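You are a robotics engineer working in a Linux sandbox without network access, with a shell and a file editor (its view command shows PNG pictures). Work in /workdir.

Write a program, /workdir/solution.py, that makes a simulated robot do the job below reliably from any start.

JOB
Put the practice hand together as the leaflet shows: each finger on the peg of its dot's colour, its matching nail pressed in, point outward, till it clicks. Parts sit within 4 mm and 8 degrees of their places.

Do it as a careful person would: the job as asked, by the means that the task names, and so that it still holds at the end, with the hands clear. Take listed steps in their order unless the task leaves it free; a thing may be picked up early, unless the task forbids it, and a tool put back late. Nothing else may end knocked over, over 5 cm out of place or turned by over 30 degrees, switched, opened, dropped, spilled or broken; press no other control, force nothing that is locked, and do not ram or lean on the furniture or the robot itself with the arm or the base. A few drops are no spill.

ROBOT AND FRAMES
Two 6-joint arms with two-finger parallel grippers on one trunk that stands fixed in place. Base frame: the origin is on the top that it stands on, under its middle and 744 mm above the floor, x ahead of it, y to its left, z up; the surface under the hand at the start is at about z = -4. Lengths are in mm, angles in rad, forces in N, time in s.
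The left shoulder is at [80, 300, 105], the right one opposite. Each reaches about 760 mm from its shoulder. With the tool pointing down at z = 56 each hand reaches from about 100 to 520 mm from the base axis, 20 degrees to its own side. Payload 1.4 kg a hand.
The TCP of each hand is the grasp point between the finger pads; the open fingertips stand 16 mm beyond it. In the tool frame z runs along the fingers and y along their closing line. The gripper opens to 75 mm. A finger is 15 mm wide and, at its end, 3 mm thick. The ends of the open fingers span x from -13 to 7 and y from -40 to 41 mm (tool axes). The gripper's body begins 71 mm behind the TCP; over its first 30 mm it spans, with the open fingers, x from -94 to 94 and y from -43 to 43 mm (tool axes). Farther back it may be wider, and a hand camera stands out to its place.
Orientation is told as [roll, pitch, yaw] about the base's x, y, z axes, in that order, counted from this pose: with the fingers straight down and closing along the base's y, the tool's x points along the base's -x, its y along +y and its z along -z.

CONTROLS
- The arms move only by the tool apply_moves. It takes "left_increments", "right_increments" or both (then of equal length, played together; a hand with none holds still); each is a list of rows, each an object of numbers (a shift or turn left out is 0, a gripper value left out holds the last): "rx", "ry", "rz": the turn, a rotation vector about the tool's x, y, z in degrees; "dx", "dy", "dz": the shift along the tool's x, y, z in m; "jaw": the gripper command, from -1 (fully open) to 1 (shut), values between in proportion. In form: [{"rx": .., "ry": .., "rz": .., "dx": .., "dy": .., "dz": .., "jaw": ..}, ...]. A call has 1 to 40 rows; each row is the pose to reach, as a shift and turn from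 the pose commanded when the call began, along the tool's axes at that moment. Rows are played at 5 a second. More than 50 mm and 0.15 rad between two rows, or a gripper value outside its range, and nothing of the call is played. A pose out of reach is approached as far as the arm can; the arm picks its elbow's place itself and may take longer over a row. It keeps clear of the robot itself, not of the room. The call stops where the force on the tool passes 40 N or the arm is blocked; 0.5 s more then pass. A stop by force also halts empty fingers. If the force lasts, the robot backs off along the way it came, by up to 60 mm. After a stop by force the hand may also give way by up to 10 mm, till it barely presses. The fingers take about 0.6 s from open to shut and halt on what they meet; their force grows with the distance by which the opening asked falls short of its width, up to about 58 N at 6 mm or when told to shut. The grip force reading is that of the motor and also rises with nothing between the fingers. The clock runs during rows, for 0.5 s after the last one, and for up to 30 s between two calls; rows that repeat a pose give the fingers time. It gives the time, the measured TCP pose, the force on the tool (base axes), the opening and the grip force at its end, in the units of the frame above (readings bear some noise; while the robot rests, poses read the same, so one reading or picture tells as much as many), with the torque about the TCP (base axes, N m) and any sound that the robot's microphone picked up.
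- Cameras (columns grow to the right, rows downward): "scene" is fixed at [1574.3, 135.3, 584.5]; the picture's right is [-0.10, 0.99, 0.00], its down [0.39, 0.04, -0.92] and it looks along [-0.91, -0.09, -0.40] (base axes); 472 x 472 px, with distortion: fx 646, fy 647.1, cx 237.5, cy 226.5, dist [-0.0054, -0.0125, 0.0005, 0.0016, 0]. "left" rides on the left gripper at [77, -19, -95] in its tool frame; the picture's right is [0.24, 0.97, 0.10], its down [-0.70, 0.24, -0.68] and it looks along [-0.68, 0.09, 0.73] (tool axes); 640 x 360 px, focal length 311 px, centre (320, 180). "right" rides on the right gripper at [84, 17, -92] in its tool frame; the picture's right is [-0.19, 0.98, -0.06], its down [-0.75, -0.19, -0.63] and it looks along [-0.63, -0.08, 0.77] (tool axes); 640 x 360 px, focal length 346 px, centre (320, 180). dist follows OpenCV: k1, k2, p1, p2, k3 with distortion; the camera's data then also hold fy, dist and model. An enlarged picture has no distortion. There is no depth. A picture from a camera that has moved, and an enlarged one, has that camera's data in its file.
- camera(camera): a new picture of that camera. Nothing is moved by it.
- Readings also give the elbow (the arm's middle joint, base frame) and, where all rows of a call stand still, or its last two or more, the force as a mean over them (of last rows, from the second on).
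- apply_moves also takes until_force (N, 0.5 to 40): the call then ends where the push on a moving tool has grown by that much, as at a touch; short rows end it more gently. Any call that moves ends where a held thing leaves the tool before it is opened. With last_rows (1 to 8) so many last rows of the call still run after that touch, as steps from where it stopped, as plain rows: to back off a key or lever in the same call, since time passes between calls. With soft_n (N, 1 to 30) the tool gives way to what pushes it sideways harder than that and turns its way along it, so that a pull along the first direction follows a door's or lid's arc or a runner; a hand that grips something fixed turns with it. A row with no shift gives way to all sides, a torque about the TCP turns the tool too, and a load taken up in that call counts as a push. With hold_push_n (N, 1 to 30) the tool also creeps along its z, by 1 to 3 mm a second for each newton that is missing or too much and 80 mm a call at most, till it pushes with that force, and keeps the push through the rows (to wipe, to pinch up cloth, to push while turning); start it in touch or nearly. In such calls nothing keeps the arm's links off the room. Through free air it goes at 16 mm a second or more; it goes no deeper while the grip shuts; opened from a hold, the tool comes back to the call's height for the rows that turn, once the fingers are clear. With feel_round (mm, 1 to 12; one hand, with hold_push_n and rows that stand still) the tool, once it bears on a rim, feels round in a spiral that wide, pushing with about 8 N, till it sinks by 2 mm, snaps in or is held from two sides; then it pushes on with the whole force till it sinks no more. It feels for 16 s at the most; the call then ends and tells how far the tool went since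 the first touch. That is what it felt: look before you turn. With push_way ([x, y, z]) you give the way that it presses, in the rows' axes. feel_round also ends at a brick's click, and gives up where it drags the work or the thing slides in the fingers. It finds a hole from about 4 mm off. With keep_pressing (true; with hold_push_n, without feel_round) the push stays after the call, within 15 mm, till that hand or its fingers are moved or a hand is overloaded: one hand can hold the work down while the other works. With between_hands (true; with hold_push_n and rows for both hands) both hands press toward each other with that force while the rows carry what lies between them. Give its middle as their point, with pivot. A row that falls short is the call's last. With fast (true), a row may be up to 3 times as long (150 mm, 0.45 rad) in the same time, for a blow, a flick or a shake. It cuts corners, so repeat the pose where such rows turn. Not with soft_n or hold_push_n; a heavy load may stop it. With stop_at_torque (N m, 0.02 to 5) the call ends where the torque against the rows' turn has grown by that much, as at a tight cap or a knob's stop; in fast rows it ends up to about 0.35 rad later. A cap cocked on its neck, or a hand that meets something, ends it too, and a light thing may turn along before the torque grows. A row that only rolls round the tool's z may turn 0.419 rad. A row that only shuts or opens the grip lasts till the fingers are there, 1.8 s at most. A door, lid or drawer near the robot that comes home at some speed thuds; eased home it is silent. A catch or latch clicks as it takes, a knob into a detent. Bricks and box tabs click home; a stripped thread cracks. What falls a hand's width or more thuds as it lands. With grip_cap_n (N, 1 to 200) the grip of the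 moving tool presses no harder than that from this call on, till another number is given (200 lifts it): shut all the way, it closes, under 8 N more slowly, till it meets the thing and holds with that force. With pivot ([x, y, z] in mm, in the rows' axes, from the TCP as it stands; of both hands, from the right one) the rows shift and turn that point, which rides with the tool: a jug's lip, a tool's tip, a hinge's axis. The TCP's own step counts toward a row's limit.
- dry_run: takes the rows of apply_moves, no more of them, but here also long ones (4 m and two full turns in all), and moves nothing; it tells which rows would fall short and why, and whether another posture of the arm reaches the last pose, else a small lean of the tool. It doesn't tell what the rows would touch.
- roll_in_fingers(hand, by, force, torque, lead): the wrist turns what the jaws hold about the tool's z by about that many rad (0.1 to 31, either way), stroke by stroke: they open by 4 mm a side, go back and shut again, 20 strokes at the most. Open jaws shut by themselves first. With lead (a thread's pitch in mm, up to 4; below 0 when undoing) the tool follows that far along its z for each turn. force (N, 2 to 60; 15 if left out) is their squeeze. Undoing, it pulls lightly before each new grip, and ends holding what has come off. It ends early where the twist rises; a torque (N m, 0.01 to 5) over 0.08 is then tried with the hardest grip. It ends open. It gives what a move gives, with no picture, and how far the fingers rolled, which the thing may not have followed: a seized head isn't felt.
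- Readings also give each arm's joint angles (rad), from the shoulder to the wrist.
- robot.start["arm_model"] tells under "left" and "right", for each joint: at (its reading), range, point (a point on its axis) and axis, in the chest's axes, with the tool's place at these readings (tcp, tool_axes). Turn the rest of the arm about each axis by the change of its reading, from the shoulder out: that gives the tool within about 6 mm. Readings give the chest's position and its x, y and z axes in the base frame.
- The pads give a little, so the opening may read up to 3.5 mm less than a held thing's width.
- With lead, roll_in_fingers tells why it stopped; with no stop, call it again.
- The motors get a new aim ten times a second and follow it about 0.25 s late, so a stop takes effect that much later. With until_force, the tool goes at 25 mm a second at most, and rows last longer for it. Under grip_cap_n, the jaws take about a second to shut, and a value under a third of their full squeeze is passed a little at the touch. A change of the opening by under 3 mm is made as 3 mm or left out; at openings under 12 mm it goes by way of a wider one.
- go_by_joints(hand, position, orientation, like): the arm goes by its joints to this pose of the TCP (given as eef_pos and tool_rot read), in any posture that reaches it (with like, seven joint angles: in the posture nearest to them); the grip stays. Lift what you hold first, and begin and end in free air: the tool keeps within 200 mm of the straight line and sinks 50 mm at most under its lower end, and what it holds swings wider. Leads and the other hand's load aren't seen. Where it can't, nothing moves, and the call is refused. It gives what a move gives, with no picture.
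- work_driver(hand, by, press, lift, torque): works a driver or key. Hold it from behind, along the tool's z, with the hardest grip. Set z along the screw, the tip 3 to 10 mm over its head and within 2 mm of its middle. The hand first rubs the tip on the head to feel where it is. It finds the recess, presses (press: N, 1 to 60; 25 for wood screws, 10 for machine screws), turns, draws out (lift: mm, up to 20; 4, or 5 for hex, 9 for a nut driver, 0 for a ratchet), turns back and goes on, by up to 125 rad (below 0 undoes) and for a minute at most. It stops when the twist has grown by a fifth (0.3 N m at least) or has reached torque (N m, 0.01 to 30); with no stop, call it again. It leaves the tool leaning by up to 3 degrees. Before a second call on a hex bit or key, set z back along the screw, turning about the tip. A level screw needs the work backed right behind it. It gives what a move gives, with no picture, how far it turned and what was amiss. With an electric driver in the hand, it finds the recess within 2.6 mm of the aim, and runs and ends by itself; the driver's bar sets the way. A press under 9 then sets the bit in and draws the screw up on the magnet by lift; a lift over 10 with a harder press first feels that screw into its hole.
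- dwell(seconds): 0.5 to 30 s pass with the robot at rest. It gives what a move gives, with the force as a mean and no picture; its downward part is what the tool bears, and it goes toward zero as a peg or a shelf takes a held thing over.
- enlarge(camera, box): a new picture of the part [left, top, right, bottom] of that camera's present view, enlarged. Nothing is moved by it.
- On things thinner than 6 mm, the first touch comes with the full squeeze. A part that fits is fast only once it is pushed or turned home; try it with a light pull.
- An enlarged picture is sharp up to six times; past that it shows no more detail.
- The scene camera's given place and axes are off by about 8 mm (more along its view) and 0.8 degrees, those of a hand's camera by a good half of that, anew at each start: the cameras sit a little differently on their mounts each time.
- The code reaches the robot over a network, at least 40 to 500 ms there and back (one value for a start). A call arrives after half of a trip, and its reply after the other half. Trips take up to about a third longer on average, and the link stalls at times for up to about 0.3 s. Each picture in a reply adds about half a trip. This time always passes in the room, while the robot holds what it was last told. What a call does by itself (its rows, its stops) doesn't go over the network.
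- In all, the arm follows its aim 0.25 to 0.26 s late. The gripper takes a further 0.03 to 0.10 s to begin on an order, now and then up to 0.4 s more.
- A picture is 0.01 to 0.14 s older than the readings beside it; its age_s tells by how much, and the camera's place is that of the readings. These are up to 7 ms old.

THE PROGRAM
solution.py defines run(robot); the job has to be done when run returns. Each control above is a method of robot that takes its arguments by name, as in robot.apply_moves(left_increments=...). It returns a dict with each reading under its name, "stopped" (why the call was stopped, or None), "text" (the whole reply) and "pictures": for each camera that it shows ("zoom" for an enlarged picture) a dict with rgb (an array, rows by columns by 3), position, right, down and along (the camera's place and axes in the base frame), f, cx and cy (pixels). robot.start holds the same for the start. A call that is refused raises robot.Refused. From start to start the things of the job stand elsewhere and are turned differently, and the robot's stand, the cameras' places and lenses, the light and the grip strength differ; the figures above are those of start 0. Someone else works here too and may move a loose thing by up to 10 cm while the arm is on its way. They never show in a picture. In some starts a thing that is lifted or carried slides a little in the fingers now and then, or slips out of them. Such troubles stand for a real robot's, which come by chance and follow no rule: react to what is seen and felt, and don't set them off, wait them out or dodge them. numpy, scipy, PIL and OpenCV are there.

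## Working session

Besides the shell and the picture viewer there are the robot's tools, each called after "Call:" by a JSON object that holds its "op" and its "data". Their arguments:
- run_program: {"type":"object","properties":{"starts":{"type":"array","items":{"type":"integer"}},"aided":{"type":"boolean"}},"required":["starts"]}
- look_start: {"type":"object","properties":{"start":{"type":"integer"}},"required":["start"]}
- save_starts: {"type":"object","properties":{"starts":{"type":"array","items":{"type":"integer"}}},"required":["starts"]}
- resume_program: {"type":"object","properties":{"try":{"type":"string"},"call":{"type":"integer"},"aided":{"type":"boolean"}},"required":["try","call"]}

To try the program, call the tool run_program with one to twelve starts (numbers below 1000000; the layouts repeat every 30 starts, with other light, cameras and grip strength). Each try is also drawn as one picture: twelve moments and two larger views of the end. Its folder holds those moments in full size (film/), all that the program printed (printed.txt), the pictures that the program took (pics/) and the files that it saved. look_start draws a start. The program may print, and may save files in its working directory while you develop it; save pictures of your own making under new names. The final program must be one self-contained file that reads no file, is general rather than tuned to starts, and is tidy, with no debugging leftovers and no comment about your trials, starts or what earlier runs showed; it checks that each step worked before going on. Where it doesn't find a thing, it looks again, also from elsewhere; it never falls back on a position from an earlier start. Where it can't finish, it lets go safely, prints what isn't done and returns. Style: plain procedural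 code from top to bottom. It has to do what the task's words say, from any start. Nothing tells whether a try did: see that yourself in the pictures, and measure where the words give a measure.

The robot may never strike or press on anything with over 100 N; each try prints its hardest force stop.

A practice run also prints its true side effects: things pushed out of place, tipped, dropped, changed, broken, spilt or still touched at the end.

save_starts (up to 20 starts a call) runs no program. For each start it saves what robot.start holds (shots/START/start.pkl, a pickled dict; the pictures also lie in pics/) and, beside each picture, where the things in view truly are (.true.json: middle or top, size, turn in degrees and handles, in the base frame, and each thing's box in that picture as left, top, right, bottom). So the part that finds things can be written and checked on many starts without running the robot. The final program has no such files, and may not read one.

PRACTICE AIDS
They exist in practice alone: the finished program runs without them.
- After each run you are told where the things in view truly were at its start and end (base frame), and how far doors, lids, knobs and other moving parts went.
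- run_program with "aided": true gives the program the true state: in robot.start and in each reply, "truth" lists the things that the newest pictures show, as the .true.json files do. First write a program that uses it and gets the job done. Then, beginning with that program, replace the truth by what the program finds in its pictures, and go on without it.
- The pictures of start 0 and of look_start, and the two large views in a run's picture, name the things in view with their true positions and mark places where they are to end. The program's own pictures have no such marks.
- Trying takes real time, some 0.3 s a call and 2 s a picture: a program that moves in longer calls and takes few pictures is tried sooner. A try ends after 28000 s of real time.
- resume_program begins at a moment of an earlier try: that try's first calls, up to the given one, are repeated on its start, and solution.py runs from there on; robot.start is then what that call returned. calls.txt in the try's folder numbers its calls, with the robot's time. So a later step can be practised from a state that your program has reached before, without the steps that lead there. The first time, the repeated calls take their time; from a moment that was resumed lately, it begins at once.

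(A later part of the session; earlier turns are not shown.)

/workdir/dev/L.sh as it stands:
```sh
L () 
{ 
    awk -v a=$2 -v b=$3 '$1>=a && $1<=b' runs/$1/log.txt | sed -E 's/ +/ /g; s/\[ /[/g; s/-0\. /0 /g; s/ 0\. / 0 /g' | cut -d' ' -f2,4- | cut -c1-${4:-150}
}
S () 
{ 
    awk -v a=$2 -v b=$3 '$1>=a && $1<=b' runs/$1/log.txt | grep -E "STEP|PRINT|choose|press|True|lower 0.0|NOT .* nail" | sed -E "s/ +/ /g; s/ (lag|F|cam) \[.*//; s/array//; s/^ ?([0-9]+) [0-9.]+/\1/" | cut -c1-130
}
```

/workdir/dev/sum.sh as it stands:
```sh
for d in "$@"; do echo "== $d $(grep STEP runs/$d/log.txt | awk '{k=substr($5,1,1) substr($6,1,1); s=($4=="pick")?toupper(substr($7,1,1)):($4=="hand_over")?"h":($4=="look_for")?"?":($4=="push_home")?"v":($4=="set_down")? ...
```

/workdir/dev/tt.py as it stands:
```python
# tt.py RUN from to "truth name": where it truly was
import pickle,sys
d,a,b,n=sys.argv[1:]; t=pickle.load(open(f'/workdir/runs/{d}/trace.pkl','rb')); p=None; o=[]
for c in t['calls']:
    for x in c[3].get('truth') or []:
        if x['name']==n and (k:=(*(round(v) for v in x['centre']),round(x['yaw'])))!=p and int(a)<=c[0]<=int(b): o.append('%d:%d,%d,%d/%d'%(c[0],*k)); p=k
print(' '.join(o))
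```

Call:
{"op": "run_program", "data": {"starts": [181,182,183,184,185,186,187,188,189,190,207,210], "aided": true}}

```text
start 181: the program ran to its end; ended at 584 s after 612 calls; force stops 0; side effects: none; picture: runs/035_start181/film.png
truly, at the start (base frame, mm): practice hand board middle [323.0, 25.0, 24.0], turned -92.0 degrees; practice thumb middle [188.0, 319.0, 9.0], turned 69.0 degrees; practice index finger middle [315.0, 185.0, 9.0], turned 72.0 degrees; practice middle finger middle [372.0, 407.0, 9.0], turned 89.0 degrees; practice ring finger middle [360.0, 289.0, 9.0], turned 36.0 degrees; practice little finger middle [180.0, 185.0, 9.0], turned -107.0 degrees; red false nail middle [303.0, -202.0, 16.0], turned -130.0 degrees; yellow false nail middle [356.0, -247.0, 16.0], turned -130.0 degrees; teal false nail middle [251.0, -158.0, 16.0], turned -130.0 degrees; blue false nail middle [301.0, -259.0, 16.0], turned -130.0 degrees; purple false nail middle [248.0, -214.0, 16.0], turned -130.0 degrees; nail holder middle [292.0, -222.0, 8.0], turned -130.0 degrees; leaflet middle [584.0, -81.0, 127.0], turned -88.0 degrees
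truly, at the end (base frame, mm): practice hand board middle [322.0, 24.0, 24.0], turned -92.0 degrees; practice thumb middle [344.0, -33.0, 20.0], turned -42.0 degrees; practice index finger middle [289.0, -4.0, 20.0], turned -75.0 degrees; practice middle finger middle [278.0, 25.0, 20.0], turned -87.0 degrees; practice ring finger middle [285.0, 55.0, 20.0], turned -100.0 degrees; practice little finger middle [305.0, 83.0, 20.0], turned -118.0 degrees; red false nail middle [325.0, -54.0, 22.0], turned -41.0 degrees; yellow false nail middle [254.0, -14.0, 22.0], turned -75.0 degrees; teal false nail middle [235.0, 23.0, 22.0], turned -87.0 degrees; blue false nail middle [247.0, 63.0, 22.0], turned -102.0 degrees; purple false nail middle [278.0, 97.0, 22.0], turned -117.0 degrees; nail holder middle [289.0, -223.0, 8.0], turned -131.0 degrees
10 done 612 calls 784 s

start 182: the program ran to its end; ended at 738 s after 692 calls; force stops 0; side effects: none; picture: runs/035_start182/film.png
truly, at the start (base frame, mm): practice hand board middle [376.0, 13.0, 17.0], turned -94.0 degrees; practice thumb middle [443.0, 220.0, 1.0], turned -177.0 degrees; practice index finger middle [136.0, 211.0, 1.0], turned -87.0 degrees; practice middle finger middle [293.0, 371.0, 1.0], turned -59.0 degrees; practice ring finger middle [303.0, 215.0, 1.0], turned 166.0 degrees; practice little finger middle [468.0, 412.0, 1.0], turned 157.0 degrees; red false nail middle [405.0, -166.0, 9.0], turned -103.0 degrees; yellow false nail middle [475.0, -183.0, 9.0], turned -103.0 degrees; blue false nail middle [430.0, -220.0, 9.0], turned -103.0 degrees; purple false nail middle [360.0, -203.0, 9.0], turned -103.0 degrees; nail holder middle [404.0, -190.0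, 0.0], turned -103.0 degrees; leaflet middle [648.0, 17.0, 123.0], turned -91.0 degrees
truly, at the end (base frame, mm): practice hand board middle [376.0, 12.0, 17.0], turned -94.0 degrees; practice thumb middle [396.0, -49.0, 13.0], turned -42.0 degrees; practice index finger middle [340.0, -18.0, 13.0], turned -73.0 degrees; practice middle finger middle [330.0, 14.0, 13.0], turned -89.0 degrees; practice ring finger middle [339.0, 46.0, 13.0], turned -103.0 degrees; practice little finger middle [360.0, 73.0, 13.0], turned -118.0 degrees; red false nail middle [377.0, -70.0, 15.0], turned -42.0 degrees; yellow false nail middle [304.0, -29.0, 15.0], turned -74.0 degrees; teal false nail middle [286.0, 13.0, 15.0], turned -89.0 degrees; blue false nail middle [299.0, 55.0, 15.0], turned -103.0 degrees; purple false nail middle [332.0, 88.0, 15.0], turned -119.0 degrees; nail holder middle [403.0, -190.0, 0.0], turned -103.0 degrees
10 done 692 calls 946 s

start 183: the program ran to its end; ended at 905 s after 772 calls; force stops 0; side effects: none; picture: runs/035_start183/film.png
truly, at the start (base frame, mm): practice hand board middle [375.0, -111.0, 22.0], turned -13.0 degrees; practice thumb middle [552.0, -222.0, 7.0], turned 123.0 degrees; practice index finger middle [518.0, 117.0, 7.0], turned 27.0 degrees; practice middle finger middle [510.0, 3.0, 7.0], turned 73.0 degrees; practice ring finger middle [587.0, -119.0, 7.0], turned 57.0 degrees; practice little finger middle [677.0, -226.0, 7.0], turned -176.0 degrees; red false nail middle [183.0, -77.0, 14.0], turned -168.0 degrees; yellow false nail middle [197.0, -144.0, 14.0], turned -168.0 degrees; teal false nail middle [169.0, -9.0, 14.0], turned -168.0 degrees; blue false nail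 middle [146.0, -120.0, 14.0], turned -168.0 degrees; purple false nail middle [132.0, -52.0, 14.0], turned -168.0 degrees; leaflet middle [424.0, -371.0, 121.0], turned 173.0 degrees; nail holder middle [162.0, -86.0, 6.0], turned -168.0 degrees
truly, at the end (base frame, mm): practice hand board middle [376.0, -111.0, 22.0], turned -13.0 degrees; practice thumb middle [437.0, -101.0, 18.0], turned 39.0 degrees; practice index finger middle [399.0, -149.0, 18.0], turned 6.0 degrees; practice middle finger middle [365.0, -154.0, 18.0], turned -11.0 degrees; practice ring finger middle [339.0, -141.0, 18.0], turned -20.0 degrees; practice little finger middle [317.0, -117.0, 18.0], turned -37.0 degrees; red false nail middle [454.0, -123.0, 20.0], turned 39.0 degrees; yellow false nail middle [402.0, -186.0, 20.0], turned 6.0 degrees; teal false nail middle [357.0, -196.0, 20.0], turned -12.0 degrees; blue false nail middle [326.0, -178.0, 20.0], turned -21.0 degrees; purple false nail middle [299.0, -141.0, 20.0], turned -38.0 degrees; leaflet middle [424.0, -371.0, 121.0], turned 173.0 degrees
10 done 772 calls 1074 s

start 184: the program ran to its end; ended at 916 s after 735 calls; force stops 0; side effects: none; picture: runs/035_start184/film.png
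truly, at the start (base frame, mm): practice hand board middle [311.0, -25.0, 18.0], turned -88.0 degrees; practice thumb middle [120.0, 206.0, 1.0], turned 124.0 degrees; practice index finger middle [452.0, 256.0, 1.0], turned 160.0 degrees; practice middle finger middle [202.0, 315.0, 1.0], turned -95.0 degrees; practice ring finger middle [344.0, 143.0, 1.0], turned 37.0 degrees; practice little finger middle [479.0, 166.0, 1.0], turned 30.0 degrees; red false nail middle [341.0, -229.0, 9.0], turned -92.0 degrees; yellow false nail middle [413.0, -231.0, 9.0], turned -92.0 degrees; teal false nail middle [268.0, -226.0, 9.0], turned -92.0 degrees; blue false nail middle [375.0, -277.0, 9.0], turned -92.0 degrees; purple false nail middle [303.0, -275.0, 9.0], turned -92.0 degrees; nail holder middle [344.0, -252.0, 0.0], turned -92.0 degrees; leaflet middle [639.0, 7.0, 127.0], turned -90.0 degrees
truly, at the end (base frame, mm): practice hand board middle [311.0, -25.0, 18.0], turned -88.0 degrees; practice thumb middle [338.0, -84.0, 14.0], turned -37.0 degrees; practice index finger middle [278.0, -57.0, 14.0], turned -70.0 degrees; practice middle finger middle [264.0, -25.0, 13.0], turned -86.0 degrees; practice ring finger middle [270.0, 5.0, 14.0], turned -96.0 degrees; practice little finger middle [288.0, 34.0, 14.0], turned -112.0 degrees; red false nail middle [320.0, -107.0, 15.0], turned -37.0 degrees; yellow false nail middle [242.0, -70.0, 15.0], turned -69.0 degrees; teal false nail middle [220.0, -28.0, 15.0], turned -86.0 degrees; blue false nail middle [230.0, 9.0, 15.0], turned -96.0 degrees; purple false nail middle [260.0, 46.0, 15.0], turned -113.0 degrees; nail holder middle [343.0, -254.0, 0.0], turned -93.0 degrees
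10 done 735 calls 1168 s

start 185: the program ran to its end; ended at 662 s after 601 calls; force stops 0; side effects: none; picture: runs/035_start185/film.png
truly, at the start (base frame, mm): practice hand board middle [382.0, -114.0, 17.0], turned -106.0 degrees; practice thumb middle [170.0, -80.0, 1.0], turned 39.0 degrees; practice index finger middle [328.0, 141.0, 1.0], turned -97.0 degrees; practice middle finger middle [502.0, 126.0, 1.0], turned -78.0 degrees; practice ring finger middle [230.0, 15.0, 1.0], turned 23.0 degrees; practice little finger middle [349.0, 206.0, 1.0], turned 17.0 degrees; red false nail middle [382.0, -288.0, 8.0], turned -121.0 degrees; yellow false nail middle [443.0, -325.0, 8.0], turned -121.0 degrees; teal false nail middle [321.0, -250.0, 8.0], turned -121.0 degrees; blue false nail middle [389.0, -346.0, 8.0], turned -121.0 degrees; nail holder middle [374.0, -310.0, 0.0], turned -121.0 degrees; leaflet middle [623.0, -174.0, 117.0], turned -96.0 degrees
truly, at the end (base frame, mm): practice hand board middle [382.0, -114.0, 17.0], turned -106.0 degrees; practice thumb middle [389.0, -178.0, 13.0], turned -54.0 degrees; practice index finger middle [341.0, -135.0, 13.0], turned -87.0 degrees; practice middle finger middle [337.0, -103.0, 13.0], turned -100.0 degrees; practice ring finger middle [353.0, -73.0, 13.0], turned -116.0 degrees; practice little finger middle [379.0, -53.0, 13.0], turned -130.0 degrees; red false nail middle [366.0, -195.0, 14.0], turned -55.0 degrees; yellow false nail middle [303.0, -137.0, 14.0], turned -88.0 degrees; teal false nail middle [294.0, -96.0, 14.0], turned -101.0 degrees; blue false nail middle [317.0, -56.0, 14.0], turned -116.0 degrees; purple false nail middle [355.0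, -33.0, 14.0], turned -129.0 degrees; nail holder middle [372.0, -309.0, 0.0], turned -122.0 degrees; leaflet middle [623.0, -174.0, 117.0], turned -96.0 degrees
10 done 601 calls 856 s

start 186: the program ran to its end; ended at 772 s after 690 calls; force stops 0; side effects: none; picture: runs/035_start186/film.png
truly, at the start (base frame, mm): practice hand board middle [387.0, 2.0, 21.0], turned -97.0 degrees; practice thumb middle [441.0, 357.0, 6.0], turned 9.0 degrees; practice index finger middle [328.0, 248.0, 6.0], turned 148.0 degrees; practice middle finger middle [445.0, 187.0, 6.0], turned 65.0 degrees; practice ring finger middle [368.0, 343.0, 6.0], turned 160.0 degrees; practice little finger middle [255.0, 247.0, 6.0], turned 138.0 degrees; red false nail middle [258.0, -187.0, 14.0], turned -87.0 degrees; yellow false nail middle [324.0, -183.0, 14.0], turned -87.0 degrees; teal false nail middle [191.0, -191.0, 14.0], turned -87.0 degrees; blue false nail middle [294.0, -228.0, 14.0], turned -87.0 degrees; purple false nail middle [227.0, -232.0, 14.0], turned -87.0 degrees; nail holder middle [263.0, -209.0, 6.0], turned -87.0 degrees; leaflet middle [636.0, -15.0, 140.0], turned -96.0 degrees
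truly, at the end (base frame, mm): practice hand board middle [387.0, 1.0, 21.0], turned -97.0 degrees; practice thumb middle [403.0, -56.0, 18.0], turned -44.0 degrees; practice index finger middle [352.0, -24.0, 18.0], turned -78.0 degrees; practice middle finger middle [344.0, 5.0, 18.0], turned -92.0 degrees; practice ring finger middle [353.0, 33.0, 18.0], turned -103.0 degrees; practice little finger middle [374.0, 58.0, 18.0], turned -121.0 degrees; red false nail middle [384.0, -75.0, 19.0], turned -45.0 degrees; yellow false nail middle [318.0, -31.0, 19.0], turned -78.0 degrees; teal false nail middle [303.0, 7.0, 19.0], turned -93.0 degrees; blue false nail middle [317.0, 42.0, 19.0], turned -104.0 degrees; purple false nail middle [349.0, 72.0, 19.0], turned -122.0 degrees; nail holder middle [260.0, -211.0, 6.0], turned -87.0 degrees
10 done 690 calls 969 s

start 187: the program ran to its end; ended at 664 s after 627 calls; force stops 0; side effects: none; picture: runs/035_start187/film.png
truly, at the start (base frame, mm): practice hand board middle [311.0, 23.0, 19.0], turned 85.0 degrees; practice thumb middle [255.0, 230.0, 2.0], turned -135.0 degrees; practice index finger middle [476.0, 243.0, 2.0], turned 61.0 degrees; practice middle finger middle [316.0, 364.0, 2.0], turned 128.0 degrees; practice ring finger middle [357.0, 240.0, 2.0], turned 19.0 degrees; practice little finger middle [455.0, 154.0, 2.0], turned 65.0 degrees; red false nail middle [356.0, -184.0, 10.0], turned -117.0 degrees; yellow false nail middle [424.0, -219.0, 10.0], turned -117.0 degrees; teal false nail middle [289.0, -150.0, 10.0], turned -117.0 degrees; blue false nail middle [368.0, -245.0, 10.0], turned -117.0 degrees; purple false nail middle [300.0, -211.0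, 10.0], turned -117.0 degrees; nail holder middle [350.0, -209.0, 1.0], turned -117.0 degrees; leaflet middle [619.0, 14.0, 123.0], turned -97.0 degrees
truly, at the end (base frame, mm): practice hand board middle [311.0, 23.0, 19.0], turned 85.0 degrees; practice thumb middle [292.0, 88.0, 15.0], turned 137.0 degrees; practice index finger middle [350.0, 52.0, 15.0], turned 104.0 degrees; practice middle finger middle [360.0, 20.0, 15.0], turned 90.0 degrees; practice ring finger middle [349.0, -16.0, 15.0], turned 73.0 degrees; practice little finger middle [327.0, -41.0, 15.0], turned 59.0 degrees; red false nail middle [312.0, 110.0, 17.0], turned 137.0 degrees; yellow false nail middle [389.0, 62.0, 17.0], turned 104.0 degrees; teal false nail middle [407.0, 20.0, 18.0], turned 90.0 degrees; blue false nail middle [390.0, -28.0, 16.0], turned 73.0 degrees; purple false nail middle [355.0, -58.0, 16.0], turned 59.0 degrees; nail holder middle [348.0, -209.0, 1.0], turned -117.0 degrees
10 done 627 calls 901 s

start 188: the program ran to its end; ended at 591 s after 561 calls; force stops 0; side effects: none; picture: runs/035_start188/film.png
truly, at the start (base frame, mm): practice hand board middle [382.0, -48.0, 23.0], turned -86.0 degrees; practice thumb middle [217.0, -213.0, 6.0], turned -16.0 degrees; practice index finger middle [255.0, 186.0, 6.0], turned -94.0 degrees; practice middle finger middle [530.0, -32.0, 6.0], turned 10.0 degrees; practice ring finger middle [382.0, 313.0, 6.0], turned -149.0 degrees; practice little finger middle [350.0, 181.0, 6.0], turned 2.0 degrees; red false nail middle [436.0, -277.0, 14.0], turned -101.0 degrees; yellow false nail middle [512.0, -291.0, 14.0], turned -101.0 degrees; teal false nail middle [361.0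, -262.0, 14.0], turned -101.0 degrees; blue false nail middle [465.0, -333.0, 14.0], turned -101.0 degrees; purple false nail middle [389.0, -319.0, 14.0], turned -101.0 degrees; nail holder middle [436.0, -302.0, 5.0], turned -101.0 degrees; leaflet middle [654.0, -74.0, 121.0], turned -86.0 degrees
truly, at the end (base frame, mm): practice hand board middle [382.0, -48.0, 23.0], turned -86.0 degrees; practice thumb middle [413.0, -110.0, 19.0], turned -34.0 degrees; practice index finger middle [348.0, -84.0, 19.0], turned -67.0 degrees; practice middle finger middle [332.0, -52.0, 19.0], turned -81.0 degrees; practice ring finger middle [337.0, -18.0, 19.0], turned -95.0 degrees; practice little finger middle [356.0, 14.0, 19.0], turned -111.0 degrees; red false nail middle [395.0, -135.0, 21.0], turned -34.0 degrees; yellow false nail middle [311.0, -100.0, 21.0], turned -67.0 degrees; teal false nail middle [286.0, -59.0, 21.0], turned -81.0 degrees; blue false nail middle [294.0, -14.0, 21.0], turned -95.0 degrees; purple false nail middle [326.0, 26.0, 21.0], turned -112.0 degrees; nail holder middle [435.0, -303.0, 5.0], turned -101.0 degrees
10 done 561 calls 811 s

start 189: the program ran to its end; ended at 623 s after 601 calls; force stops 0; side effects: none; picture: runs/035_start189/film.png
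truly, at the start (base frame, mm): practice hand board middle [315.0, -22.0, 24.0], turned -5.0 degrees; practice thumb middle [68.0, 86.0, 7.0], turned 168.0 degrees; practice index finger middle [344.0, 202.0, 7.0], turned 157.0 degrees; practice middle finger middle [97.0, -10.0, 7.0], turned -27.0 degrees; practice ring finger middle [247.0, 265.0, 7.0], turned -150.0 degrees; practice little finger middle [427.0, 303.0, 7.0], turned -43.0 degrees; red false nail middle [310.0, -235.0, 16.0], turned -71.0 degrees; yellow false nail middle [382.0, -211.0, 16.0], turned -71.0 degrees; teal false nail middle [238.0, -260.0, 16.0], turned -71.0 degrees; blue false nail middle [362.0, -270.0, 16.0], turned -71.0 degrees; purple false nail middle [290.0, -294.0, 16.0], turned -71.0 degrees; nail holder middle [323.0, -257.0, 7.0], turned -71.0 degrees; leaflet middle [584.0, -56.0, 140.0], turned -92.0 degrees
truly, at the end (base frame, mm): practice hand board middle [315.0, -22.0, 24.0], turned -5.0 degrees; practice thumb middle [379.0, -2.0, 20.0], turned 45.0 degrees; practice index finger middle [345.0, -60.0, 20.0], turned 14.0 degrees; practice middle finger middle [313.0, -71.0, 20.0], turned 0.0 degrees; practice ring finger middle [280.0, -61.0, 20.0], turned -12.0 degrees; practice little finger middle [251.0, -38.0, 20.0], turned -30.0 degrees; red false nail middle [400.0, -23.0, 22.0], turned 44.0 degrees; yellow false nail middle [355.0, -100.0, 22.0], turned 14.0 degrees; teal false nail middle [313.0, -117.0, 22.0], turned 0.0 degrees; blue false nail middle [271.0, -103.0, 22.0], turned -13.0 degrees; purple false nail middle [235.0, -66.0, 22.0], turned -30.0 degrees; nail holder middle [321.0, -258.0, 7.0], turned -71.0 degrees
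10 done 601 calls 849 s

start 190: the program ran to its end; ended at 908 s after 782 calls; force stops 0; side effects: none; picture: runs/035_start190/film.png
truly, at the start (base frame, mm): practice hand board middle [409.0, -70.0, 22.0], turned 138.0 degrees; practice thumb middle [117.0, 38.0, 6.0], turned 17.0 degrees; practice index finger middle [251.0, -229.0, 6.0], turned -106.0 degrees; practice middle finger middle [290.0, 78.0, 6.0], turned 171.0 degrees; practice ring finger middle [230.0, 179.0, 6.0], turned -176.0 degrees; practice little finger middle [352.0, 122.0, 6.0], turned 43.0 degrees; red false nail middle [560.0, -232.0, 14.0], turned -71.0 degrees; yellow false nail middle [630.0, -209.0, 14.0], turned -71.0 degrees; teal false nail middle [490.0, -256.0, 14.0], turned -71.0 degrees; blue false nail middle [610.0, -266.0, 14.0], turned -71.0 degrees; purple false nail middle [540.0, -290.0, 14.0], turned -71.0 degrees; nail holder middle [572.0, -254.0, 5.0], turned -71.0 degrees; leaflet middle [587.0, 97.0, 120.0], turned -44.0 degrees
truly, at the end (base frame, mm): practice hand board middle [409.0, -70.0, 22.0], turned 138.0 degrees; practice thumb middle [347.0, -48.0, 18.0], turned -171.0 degrees; practice index finger middle [409.0, -22.0, 18.0], turned 157.0 degrees; practice middle finger middle [441.0, -34.0, 18.0], turned 143.0 degrees; practice ring finger middle [460.0, -62.0, 18.0], turned 129.0 degrees; practice little finger middle [469.0, -96.0, 18.0], turned 111.0 degrees; red false nail middle [342.0, -18.0, 20.0], turned -170.0 degrees; yellow false nail middle [424.0, 14.0, 20.0], turned 157.0 degrees; teal false nail middle [468.0, 2.0, 20.0], turned 143.0 degrees; blue false nail middle [493.0, -35.0, 20.0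], turned 129.0 degrees; purple false nail middle [499.0, -84.0, 20.0], turned 112.0 degrees; nail holder middle [571.0, -253.0, 5.0], turned -71.0 degrees
10 done 782 calls 1136 s

start 207: the program ran to its end; ended at 767 s after 687 calls; force stops 0; side effects: none; picture: runs/035_start207/film.png
truly, at the start (base frame, mm): practice hand board middle [384.0, -129.0, 19.0], turned 180.0 degrees; practice thumb middle [402.0, 69.0, 3.0], turned -4.0 degrees; practice index finger middle [602.0, -96.0, 3.0], turned 152.0 degrees; practice middle finger middle [684.0, -50.0, 3.0], turned 52.0 degrees; practice ring finger middle [649.0, -197.0, 3.0], turned -100.0 degrees; practice little finger middle [536.0, 180.0, 3.0], turned 28.0 degrees; red false nail middle [227.0, 28.0, 11.0], turned 171.0 degrees; yellow false nail middle [216.0, -41.0, 11.0], turned 171.0 degrees; teal false nail middle [238.0, 97.0, 11.0], turned 171.0 degrees; blue false nail middle [177.0, 1.0, 11.0], turned 171.0 degrees; purple false nail middle [188.0, 70.0, 11.0], turned 171.0 degrees; leaflet middle [362.0, -384.0, 123.0], turned 174.0 degrees; nail holder middle [204.0, 27.0, 2.0], turned 171.0 degrees
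truly, at the end (base frame, mm): practice hand board middle [383.0, -129.0, 19.0], turned 180.0 degrees; practice thumb middle [325.0, -153.0, 15.0], turned -125.0 degrees; practice index finger middle [353.0, -96.0, 15.0], turned -161.0 degrees; practice middle finger middle [383.0, -83.0, 15.0], turned -176.0 degrees; practice ring finger middle [415.0, -90.0, 15.0], turned 170.0 degrees; practice little finger middle [441.0, -109.0, 15.0], turned 154.0 degrees; red false nail middle [302.0, -136.0, 17.0], turned -127.0 degrees; yellow false nail middle [341.0, -61.0, 17.0], turned -161.0 degrees; teal false nail middle [380.0, -41.0, 17.0], turned -174.0 degrees; blue false nail middle [421.0, -51.0, 17.0], turned 171.0 degrees; leaflet middle [362.0, -384.0, 123.0], turned 174.0 degrees
10 done 687 calls 981 s

start 210: the program ran to its end; ended at 966 s after 845 calls; force stops 0; side effects: none; picture: runs/035_start210/film.png
truly, at the start (base frame, mm): practice hand board middle [409.0, 93.0, 21.0], turned 30.0 degrees; practice thumb middle [602.0, -81.0, 5.0], turned 118.0 degrees; practice index finger middle [396.0, -149.0, 5.0], turned 17.0 degrees; practice middle finger middle [763.0, -98.0, 5.0], turned 114.0 degrees; practice ring finger middle [588.0, -211.0, 5.0], turned -71.0 degrees; practice little finger middle [715.0, -202.0, 5.0], turned 18.0 degrees; red false nail middle [174.0, -19.0, 13.0], turned 173.0 degrees; teal false nail middle [182.0, 48.0, 13.0], turned 173.0 degrees; leaflet middle [444.0, -374.0, 123.0], turned 175.0 degrees; nail holder middle [151.0, -21.0, 4.0], turned 173.0 degrees
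truly, at the end (base frame, mm): practice hand board middle [409.0, 93.0, 21.0], turned 30.0 degrees; practice thumb middle [446.0, 140.0, 17.0], turned 80.0 degrees; practice index finger middle [451.0, 80.0, 17.0], turned 49.0 degrees; practice middle finger middle [431.0, 54.0, 17.0], turned 34.0 degrees; practice ring finger middle [402.0, 45.0, 17.0], turned 21.0 degrees; practice little finger middle [370.0, 48.0, 17.0], turned 8.0 degrees; red false nail middle [473.0, 135.0, 18.0], turned 81.0 degrees; yellow false nail middle [478.0, 56.0, 18.0], turned 49.0 degrees; teal false nail middle [454.0, 19.0, 18.0], turned 34.0 degrees; blue false nail middle [416.0, 9.0, 18.0], turned 20.0 degrees; purple false nail middle [374.0, 19.0, 18.0], turned 7.0 degrees; leaflet middle [444.0, -374.0, 123.0], turned 175.0 degrees
10 done 845 calls 1149 s
```

```bash
cd /workdir && N=8 W=110 bash dev/sum.sh $(cd runs; ls -d 035_*); cat /tmp/fh.py | head -30; python3 /tmp/fh.py 035
```

```text
== 035_start181  tf:L_Li bf:Li yf:Li pf:Li rf:L_Li? tn:Ri bn:Rii yn:Ri pn:Ri rn:Ri :I
 455 417.3 PRINT the blue nail has not gone into its seat
== 035_start182  tf:Li bf:L?Li yf:Li pf:L_Li rf:L_R_Ri? tn:Ri bn:Ri yn:Ri pn:Riv rn:Ri :I
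 159 161.3 PRINT the blue finger is not where it was
 603 630.8 PRINT the purple nail is not home yet
== 035_start183  tf:L_?Lh_Ri bf:R_Ri yf:L_Ri pf:d?R_Li rf:Ri? tn:Ri bn:R_Ri yn:Ri pn:Lii rn:Ri :I
 123 133.8 TEXT ['heard: thud', 'stopped in row 5 (left hand): the held thing left the tool; the commanded pos
 123 133.8 PRINT the left arm stopped: stopped in row 5 (left hand): the held thing left the tool; the command
 692 800.9 PRINT the purple nail has not gone into its seat
== 035_start184  tf:L?Li bf:Ri yf:Li pf:L_Ri rf:L_Li? tn:Ri bn:Ri yn:Ri pn:Ri rn:Ri?v?v?vi :I
 126 142.4 PRINT the left arm stopped: out of reach
 626 761.0 PRINT the red nail is not where it was
 646 790.7 PRINT a place is out of the left arm's reach
 667 824.7 PRINT a place is out of the left arm's reach
 697 865.4 PRINT the red nail has not gone into its seat
== 035_start185  tf:Li bf:Ri yf:L?L_Ri pf:L_Ri rf:Ri? tn:Ri bn:Ri yn:Ri pn:Ri rn:Ri :I
 188 204.0 PRINT the yellow finger is not where it was
== 035_start186  tf:L_Li bf:Li yf:Li pf:Li rf:L_Ri? tn:Rii bn:R_Ri yn:Ri pn:Riv rn:Riv :I
 392 420.1 PRINT the teal nail has not gone into its seat
 573 618.9 PRINT the purple nail is not home yet
 646 711.3 PRINT the red nail is not home yet
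== 035_start187  tf:Li bf:Li yf:Li pf:Li rf:Li? tn:Ri bn:Rii yn:R_Li pn:Ri rn:R_Li :I
 402 395.7 PRINT the blue nail has not gone into its seat
== 035_start188  tf:R_Li bf:Li yf:L?Ri pf:Li rf:Ri? tn:Ri bn:Ri yn:Ri pn:Ri rn:Ri :I
 207 223.4 PRINT the yellow finger is not where it was
== 035_start189  tf:Ri bf:L_Lii yf:Li pf:Li rf:L_Li? tn:Ri bn:Ri yn:Ri pn:Ri rn:Ri :I
 209 204.1 PRINT the blue finger has not gone into its seat
== 035_start190  tf:Ri bf:Ri yf:R_Li pf:L_Riii rf:Ri? tn:R_Ri bn:R_Ri yn:R_?Li pn:R_Ri rn:R_Ri :I
 310 350.8 PRINT the purple finger has not gone into its seat
 325 365.0 PRINT the purple finger has not gone into its seat
 571 654.5 PRINT the yellow nail is not where it was
== 035_start207  tf:R____?Ri bf:R_Ri yf:R_Ri pf:L_Ri rf:Ri tn:Li bn:Ri yn:Ri pn:Ri rn:Rii :I
 138 149.4 PRINT a place is out of the right arm's reach
 139 153.2 PRINT no free way for the right hand
 139 153.2 PRINT no free way for the right hand
 150 179.7 PRINT the teal finger is not where it was
 649 722.1 PRINT the red nail has not gone into its seat
== 035_start210  tf:R_?R_Li bf:Ri yf:R_Li pf:d?R_Li rf:R_Li? tn:Riv bn:Ri yn:R_Li pn:R_Li rn:R_Li :I
 130 133.0 PRINT the teal finger is not where it was
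 543 617.7 PRINT the teal nail is not home yet
import glob,re,pickle,sys,numpy as np
names={'holder':'nail holder','board':'practice hand board','leaflet':'leaflet'}
for f in sorted(sum((glob.glob(f'/workdir/runs/{b}_*/log.txt') for b in sys.argv[1:]),[])):
    t=pickle.load(open(f.replace('log.txt','trace.pkl'),'rb')); out=[]
    for k,tn in names.items():
        H=[(n,x) for n,_,_,r in t['calls'] for x in r.get('truth') or [] if x['name']==tn]
        for l in open(f):
            m=re.match(r' *(\d+) .*find . %s (True|False) (\S*)(.*)'%k,l)
            if not m or not H: continue
            n=int(m[1])
            if m[2]=='False': out.append('%s%d-'%(k[0],n)); continue
            p=np.array([float(v) for v in re.findall(r'-?\d+\.',m[4])]); x=min(H,key=lambda h:abs(h[0]-n))[1]; e=np.linalg.norm(p[:2]-x['centre'][:2])
            out.append('%s%d%s'%(k[0],n,'+' if e<30 else ' WRONG(%s@%d,%d)'%(m[3],*p[:2])))
    print(f.split('/')[3],' '.join(out[:14]))
035_start181 h42+ h53+ b19+ b53+ l42- l53+
035_start182 h42+ h53+ h105+ b19+ b53+ l19- l53+
035_start183 h42+ h79- b42+ b54+ l42+
035_start184 h42+ h54+ h80+ h91- h105+ b19+ b80+ l19- l54+
035_start185 h42+ b19+ b42+ l19- l53+
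035_start186 h42+ h54+ h67- h78+ h92- b19+ b67+ b92+ l19- l42- l54+
035_start187 h42+ h65- h90+ h102- h115- h127+ b19+ b30+ b42+ b90+ l19- l65+
035_start188 h31+ h81+ h92- b19+ b31+ b43+ b55+ l31+
035_start189 h43+ h68+ h79- b19+ b55+ l19+ l31+ l43-
035_start190 h30- h42+ h67+ h104+ b42+ b54+ l19+ l30+ l54+
035_start207 h19+ h30+ h42+ h92- h117+ b42+ b66+ l42+
035_start210 h19+ h44+ h55+ h67+ h91- b19+ b67+ l31+ l44+
```

```bash
cd /workdir && . dev/L.sh; L 035_start184 596 700 150
```

```text
597 lower 0.0 +5 [-0.4 0.2 -1.4] [-0.1 0.2 0.1] lag [-2. -11. 3. 1. 0 1.]
601 measure r ren:98 cam [0 0 -0.] [-0.2 0.1 0.4 0.2 -1.3 0.6]
601 STEP insert red nail right [-0.1 -2.8 4.5] p0 r-1 k0 t
604 measure r ren:92 cam [0. 0 -0.] [0 -0.2 0.2 -0.1 -0.3 0.3]
606 measure r ren:96 bob:59 puf:88 ref:97 blf:91 yef:98 tef:96 ten:71 bln:85 yen:90 pun:63 cam [-0.1 0.1 -0.1] [0 -0.2 0.2 -0.1 -0.1 0.1]
608 lower 15.0 +0 [0.5 -0.7 0.5] [0.2 -0.1 0.1] lag [3. 7. 6. -5. 4. 2.]
610 measure r ren:88 bob:94 puf:90 ref:98 blf:89 yef:95 tef:85 ten:57 bln:54 yen:66 pun:77 cam [0.1 -0.2 0 ] [0 -0.2 0.1 -0.2 0 0.1]
613 lower 6.0 +0 [0.5 -0.2 -0.6] [-0.3 0 0.1] lag [2. 0 7. -6. 1. -0.]
614 press 0 4.8 [0.3 0.7 4.8] [-0.2 -0.1 0 ] F [0.4, 1.5, 5.1] 16.0 rel [-0.2 0.8 4.8 0.1 0.2 0 ]
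615 press 4 4.3 [0 1.1 4.3] [-0.1 -0.3 -0.1] F [1.4, 1.4, 8.1] 16.0 rel [-0.7 0.9 4.3 0.3 0.1 0.1]
616 press 11 3.5 [0.6 -0.1 3.5] [-0.2 -0.3 0 ] F [-0.8, -0.1, 12.2] 16.0 rel [0.5 0.3 3.5 0.3 0.2 0 ]
617 press 18 2.4 [0.6 0.5 2.4] [-0.2 -0.2 0 ] F [0.5, 1.0, 20.8] 16.0 rel [0.2 0.8 2.4 0.2 0.2 0 ]
618 press 24 0.2 [-0.9 1. 0.2] [-0.2 -0.1 -0.2] F [-0.4, -1.2, 21.5] 16.0 rel [-1.3 0.3 0.2 0.1 0.2 0.2]
619 press 29 -2.5 [-1.4 -0.2 -2.5] [-0.3 0.3 -0.1] F [-0.1, -0.8, 26.5] 16.0 rel [-1. -1.1 -2.5 -0.2 0.3 0.1]
620 press 34 -6.2 [-3. -1.6 -6.2] [-0.5 1. 0 ] F [-0.7, -0.4, 29.4] 16.0 rel [-1.4 -3.2 -6.2 -1. 0.5 0.1]
621 press 2 1.1 [-0.8 -0.5 1.1] [-0.1 0.2 0 ] F [0.0, 0.1, 3.4] 16.0 rel [-0.4 -0.9 1.1 -0.2 0.1 0 ]
626 measure r ren:47 bob:98 puf:88 ref:97 blf:89 yef:96 tef:97 ten:78 bln:76 yen:90 pun:63 NOT red nail cam [-0.2 0.2 -0.1] [0. 0 0. 0 0. 0.]
626 PRINT the red nail is not where it was
626 STEP look_for red nail 0
629 measure r rir:96 cam [0. 0 -0.] 
638 measure r bob:97 cam [0. -0.3 0.2] [0. -0.2 0 0. 0 0 ]
638 measure r lel:75 cam [0. 0 -0.] [-0.3 0 0. 0 0 0 ]
638 measure r tef:95 cam [0. 0 -0.] [0.2 0.1 0 0 0.1 0 ]
638 measure r blf:96 cam [0 0 -0.] [0.1 0 0. 0 0.6 0 ]
638 measure r yef:100 cam [0.1 0 0. ] [0.1 0.1 0 0 -0.3 0.1]
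638 measure r puf:96 cam [0. 0 0.] [0 0.1 0 0 0.2 0.3]
638 measure r ref:100 cam [0.1 0 0 ] [0.1 0.1 0 0 -0.2 0 ]
638 measure r ten:78 cam [0 0 -0.] [0. 0 0 0 -0.1 0 ]
638 measure r yen:80 cam [0. 0 0.] [0. -0.1 0 0.1 0 0.1]
638 measure r pun:80 cam [0. 0 0.] [-0.1 0 0.1 -0.2 0.4 -0.1]
638 find r red nail True ren:54 ('red finger', array([317., -104., 23., 7., -2., -37.]))
638 STEP push_home red nail left [0.1 0.04 3.74 0.12 0 0.01]
643 measure l ren:77 bob:99 ref:86 yef:99 yen:90 cam [-0.1 -0.2 -0.1] [-0.2 1.2 -0.6 9.4 1. -0.5]
646 measure l ren:91 cam [0 -0.1 0 ] [0 0 0. 0.4 0.1 -0.1]
646 lower 18.0 +-3 [2.7 1.7 19.6] [-0.8 -16.1 -1.2] lag [-1. -21. 39. -22. -4. -1.]
646 PRINT a place is out of the left arm's reach
647 STEP look_for red nail 0
650 measure r rir:96 cam [0 0 -0.] 
659 measure r bob:97 cam [0.1 0.1 0 ] [0 -0.2 0 0. 0 0.1]
659 measure r hoh:97 cam [0.1 0.1 0 ] [0.2 -0.1 0 0 0 -0.1]
659 measure r lel:85 cam [0 0 -0.] [-0.2 0 0 0 0. 0 ]
659 measure r tef:100 cam [-0.1 0 0.1] [-0.2 0 0 0 -0.2 0.1]
659 measure r yef:99 cam [-0.1 0 0. ] [-0.1 0.1 0 -0.1 -0.3 0.1]
659 measure r ref:100 cam [0 0.1 0 ] [0 0.2 -0.1 -0.1 -0.4 0.1]
659 measure r ten:86 cam [0. 0 -0.] [0 0 0. 0 0.2 0.1]
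659 measure r yen:93 cam [0. 0 -0.] [0. 0 0 0 0. 0.2]
659 find r red nail True ren:48 ('red finger', array([318., -104., 24., 18., -5., -37.]))
659 STEP push_home red nail left [0.11 1.66 5.13 0.32 0.01 0.01]
664 measure l ren:99 bob:98 puf:44 ref:99 blf:87 yef:98 tef:93 ten:72 bln:85 yen:96 pun:53 cam [-0.1 0.1 -0.1] [0 -0.6 -1.2 -0.5 0.1 -0.2]
667 measure l ren:97 cam [-0.1 0 0. ] [0 0 0 0. 0 -0.]
667 lower 18.0 +-3 [1.9 2.8 22.5] [1.2 17.7 -0.8] lag [-1. 5. 4. -6. -4. 2.]
667 PRINT a place is out of the left arm's reach
668 STEP look_for red nail 0
671 measure r rir:97 cam [0. 0 -0.] 
680 measure r bob:98 cam [0. 0.2 0 ] [-0.1 0 0. 0 0 0.1]
680 measure r hoh:99 cam [0.1 0.2 0 ] [0.3 0 0 0 0 -0.1]
680 measure r lel:85 cam [-0.1 0 0 ] [-0.1 0 0 0 0. 0 ]
680 measure r tef:100 cam [0 0 0.] [0 0 0. 0 -0.1 0.1]
680 measure r blf:100 cam [0. 0 -0.] [0. 0 0 0 0 -0.]
680 measure r yef:100 cam [0 0.1 0 ] [-0.1 0.1 0 0 0 0.1]
680 measure r ref:100 cam [0.1 0.2 0 ] [-0.1 0.1 0 0 -0.3 0.1]
680 measure r ten:90 cam [0. 0 0.] [0. 0 0. 0.1 0.2 0.1]
680 measure r yen:96 cam [0. 0 -0.] [0. 0 0. 0.1 0 0.1]
680 find r red nail True ren:36 ('red finger', array([318., -104., 25., 19., -6., -37.]))
680 STEP push_home red nail right [0.16 1.67 5.46 0.34 0.01 0.02]
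684 measure r ren:91 bob:55 puf:93 ref:100 blf:85 yef:93 tef:92 ten:63 bln:74 yen:72 pun:75 cam [0 0 -0.] [0.2 -0.6 -1.5 -1.1 -0.6 -0.3]
687 measure r ren:93 cam [0 0.1 0.1] [0. 0 0 -0.3 -0.4 -0.1]
690 lower 18.0 +0 [0.8 0.5 1.8] [0.1 -0.4 0.2] lag [-6. -3. 15. -11. 7. 2.]
692 measure r ren:90 cam [0.6 0.3 0.2] [0.2 -0.1 -0.3 -0.5 0.1 0 ]
695 lower 0.0 +0 [0.3 0.2 -0.5] [0 0 0.] lag [-3. -1. 8. -4. 0 3.]
697 press 0 4.0 [1.4 1.8 4. ] [-0.2 -1.3 0.2] F [-2.4, -0.8, 2.3] 16.0 rel [0.1 2.4 4. 1.3 0.3 -0.2]
697 PRINT the red nail has not gone into its seat
698 STEP insert red nail right [0.6 -2.4 6.6] p16 r0 k0 t
```

```bash
cd /workdir && . dev/L.sh; L 035_start207 118 175 170; python3 dev/tt.py 035_start187 330 627 "teal false nail" | awk 'NR%12==0' | cut -c1-150 | tail -14
```

```text
122 measure r tef:91 cam [0.4 0.4 -0.1] [-0.6 -0.3 0 0. 0 -0.2]
125 lower 18.0 +0 [-0.5 1.6 -1.5] [0. 0.2 -0.1] lag [-4. 5. 3. -3. -4. -4.]
127 measure r tef:76 cam [-0.2 -1.3 -0.2] [-0.1 -0.4 0 0. 0 0.3]
130 lower 0.0 +0 [-0.1 -0.2 -0.4] [0 0.1 0 ] lag [-2. 1. 6. -10. -2. 3.]
134 measure r tef:47 NOT teal finger cam [0. 0 -0.] [0 0 0 0 0 -0.]
134 choose teal finger True [1.6 1.4 10.8] p-34 r35 k27 r
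134 STEP set_down teal finger right [1.6 1.4 10.8] p-34 r35 k27 r [106. -101. 0 0. 0 66.]
138 measure r tef:27 NOT teal finger cam [0. 0 0.] [0 0 0 0 0. 0.]
138 choose teal finger True [-0.1 2.1 12.5] p-56 r5 k3 r
138 lower 2.0 +-3 [0.6 -0.4 38.8] [-27.3 12.6 -7.1] lag [-6. -7. 14. -23. 0 14.]
138 PRINT a place is out of the right arm's reach
139 STEP set_down teal finger right [-0.1 2.1 12.5] p-56 r5 k3 r [111. 43. 9. 3. -10. -158.]
139 PRINT no free way for the right hand
139 STEP set_down teal finger right [-0.1 2.1 12.5] p-56 r5 k3 r [113. 66. 9. 0 10. 165.]
139 PRINT no free way for the right hand
139 STEP set_down teal finger right [-0.1 2.1 12.5] p-56 r5 k3 r [140. -126. 9. 5. 6. 94.]
142 measure r tef:51 NOT teal finger cam [0 0 0.] [0 0 0. 0 0. 0.]
142 choose teal finger True [-0.1 2.4 12.4] p-56 r4 k2 r
145 lower 2.0 +0 [-0.4 -0.3 -0.9] [0.2 0 -0.1] lag [-4. 0 4. -7. -9. 6.]
146 press 1 -1.7 [0 -1.5 -1.7] [0.2 0 -0.4] F [0.3, 0.0, -0.2] 16.8 rel [249.4 -8.4 -4.1 6.4 -4.8 -91.1]
150 measure r tef:54 NOT teal finger cam [0. 0 0.] [0. 0 0. 0 0 -0.]
150 PRINT the teal finger is not where it was
150 STEP look_for teal finger 0
153 measure r rir:100 cam [0. 0 -0.] 
162 measure r bob:91 cam [0 -0.1 0.5] [-0.2 -0.1 0 0 0 0.1]
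162 measure r hoh:95 cam [-0.3 -0.7 0.2] [0.9 0.5 0.1 0 0 -0.3]
162 measure r lel:99 cam [0. 0.1 -0.1] [0.1 0.1 0 0 0. 0 ]
162 measure r ref:94 cam [0.6 0.4 -0.2] [0.1 0.1 0 0. 0 0 ]
162 find r teal finger True tef:39 (None, array([145., -130., 0., -0., -0., 103.]))
162 find r teal nail True ten:33 ('holder', array([238., 93., 13., -0., -0., 172.]))
162 find r blue nail True bln:32 ('holder', array([178., -5., 13., 0., 0., 171.]))
162 find r yellow nail True yen:95 ('holder', array([218., -45., 13., 0., 0., 170.]))
162 find r purple nail True pun:44 ('holder', array([188., 65., 13., 0., 0., 171.]))
162 find r red nail True ren:21 ('holder', array([228., 23., 13., 0., 0., 171.]))
162 STEP pick teal finger right [0. -13.6 4.2] p0 r0 k0 r None
166 measure r tef:96 cam [-0.1 0 0 ] [0.5 0.1 0 0 0 0.1]
169 lower 18.0 +0 [-0.5 0.3 0.2] [-0.2 0 0.1] lag [5. 6. 2. -3. -8. -1.]
171 measure r tef:95 cam [0 0 0.1] [0.3 0.2 0 0 0 0 ]
174 lower 0.0 +0 [0.4 0.6 0 ] [0.1 -0.2 0 ] lag [-4. 4. 2. 0 4. 3.]
```

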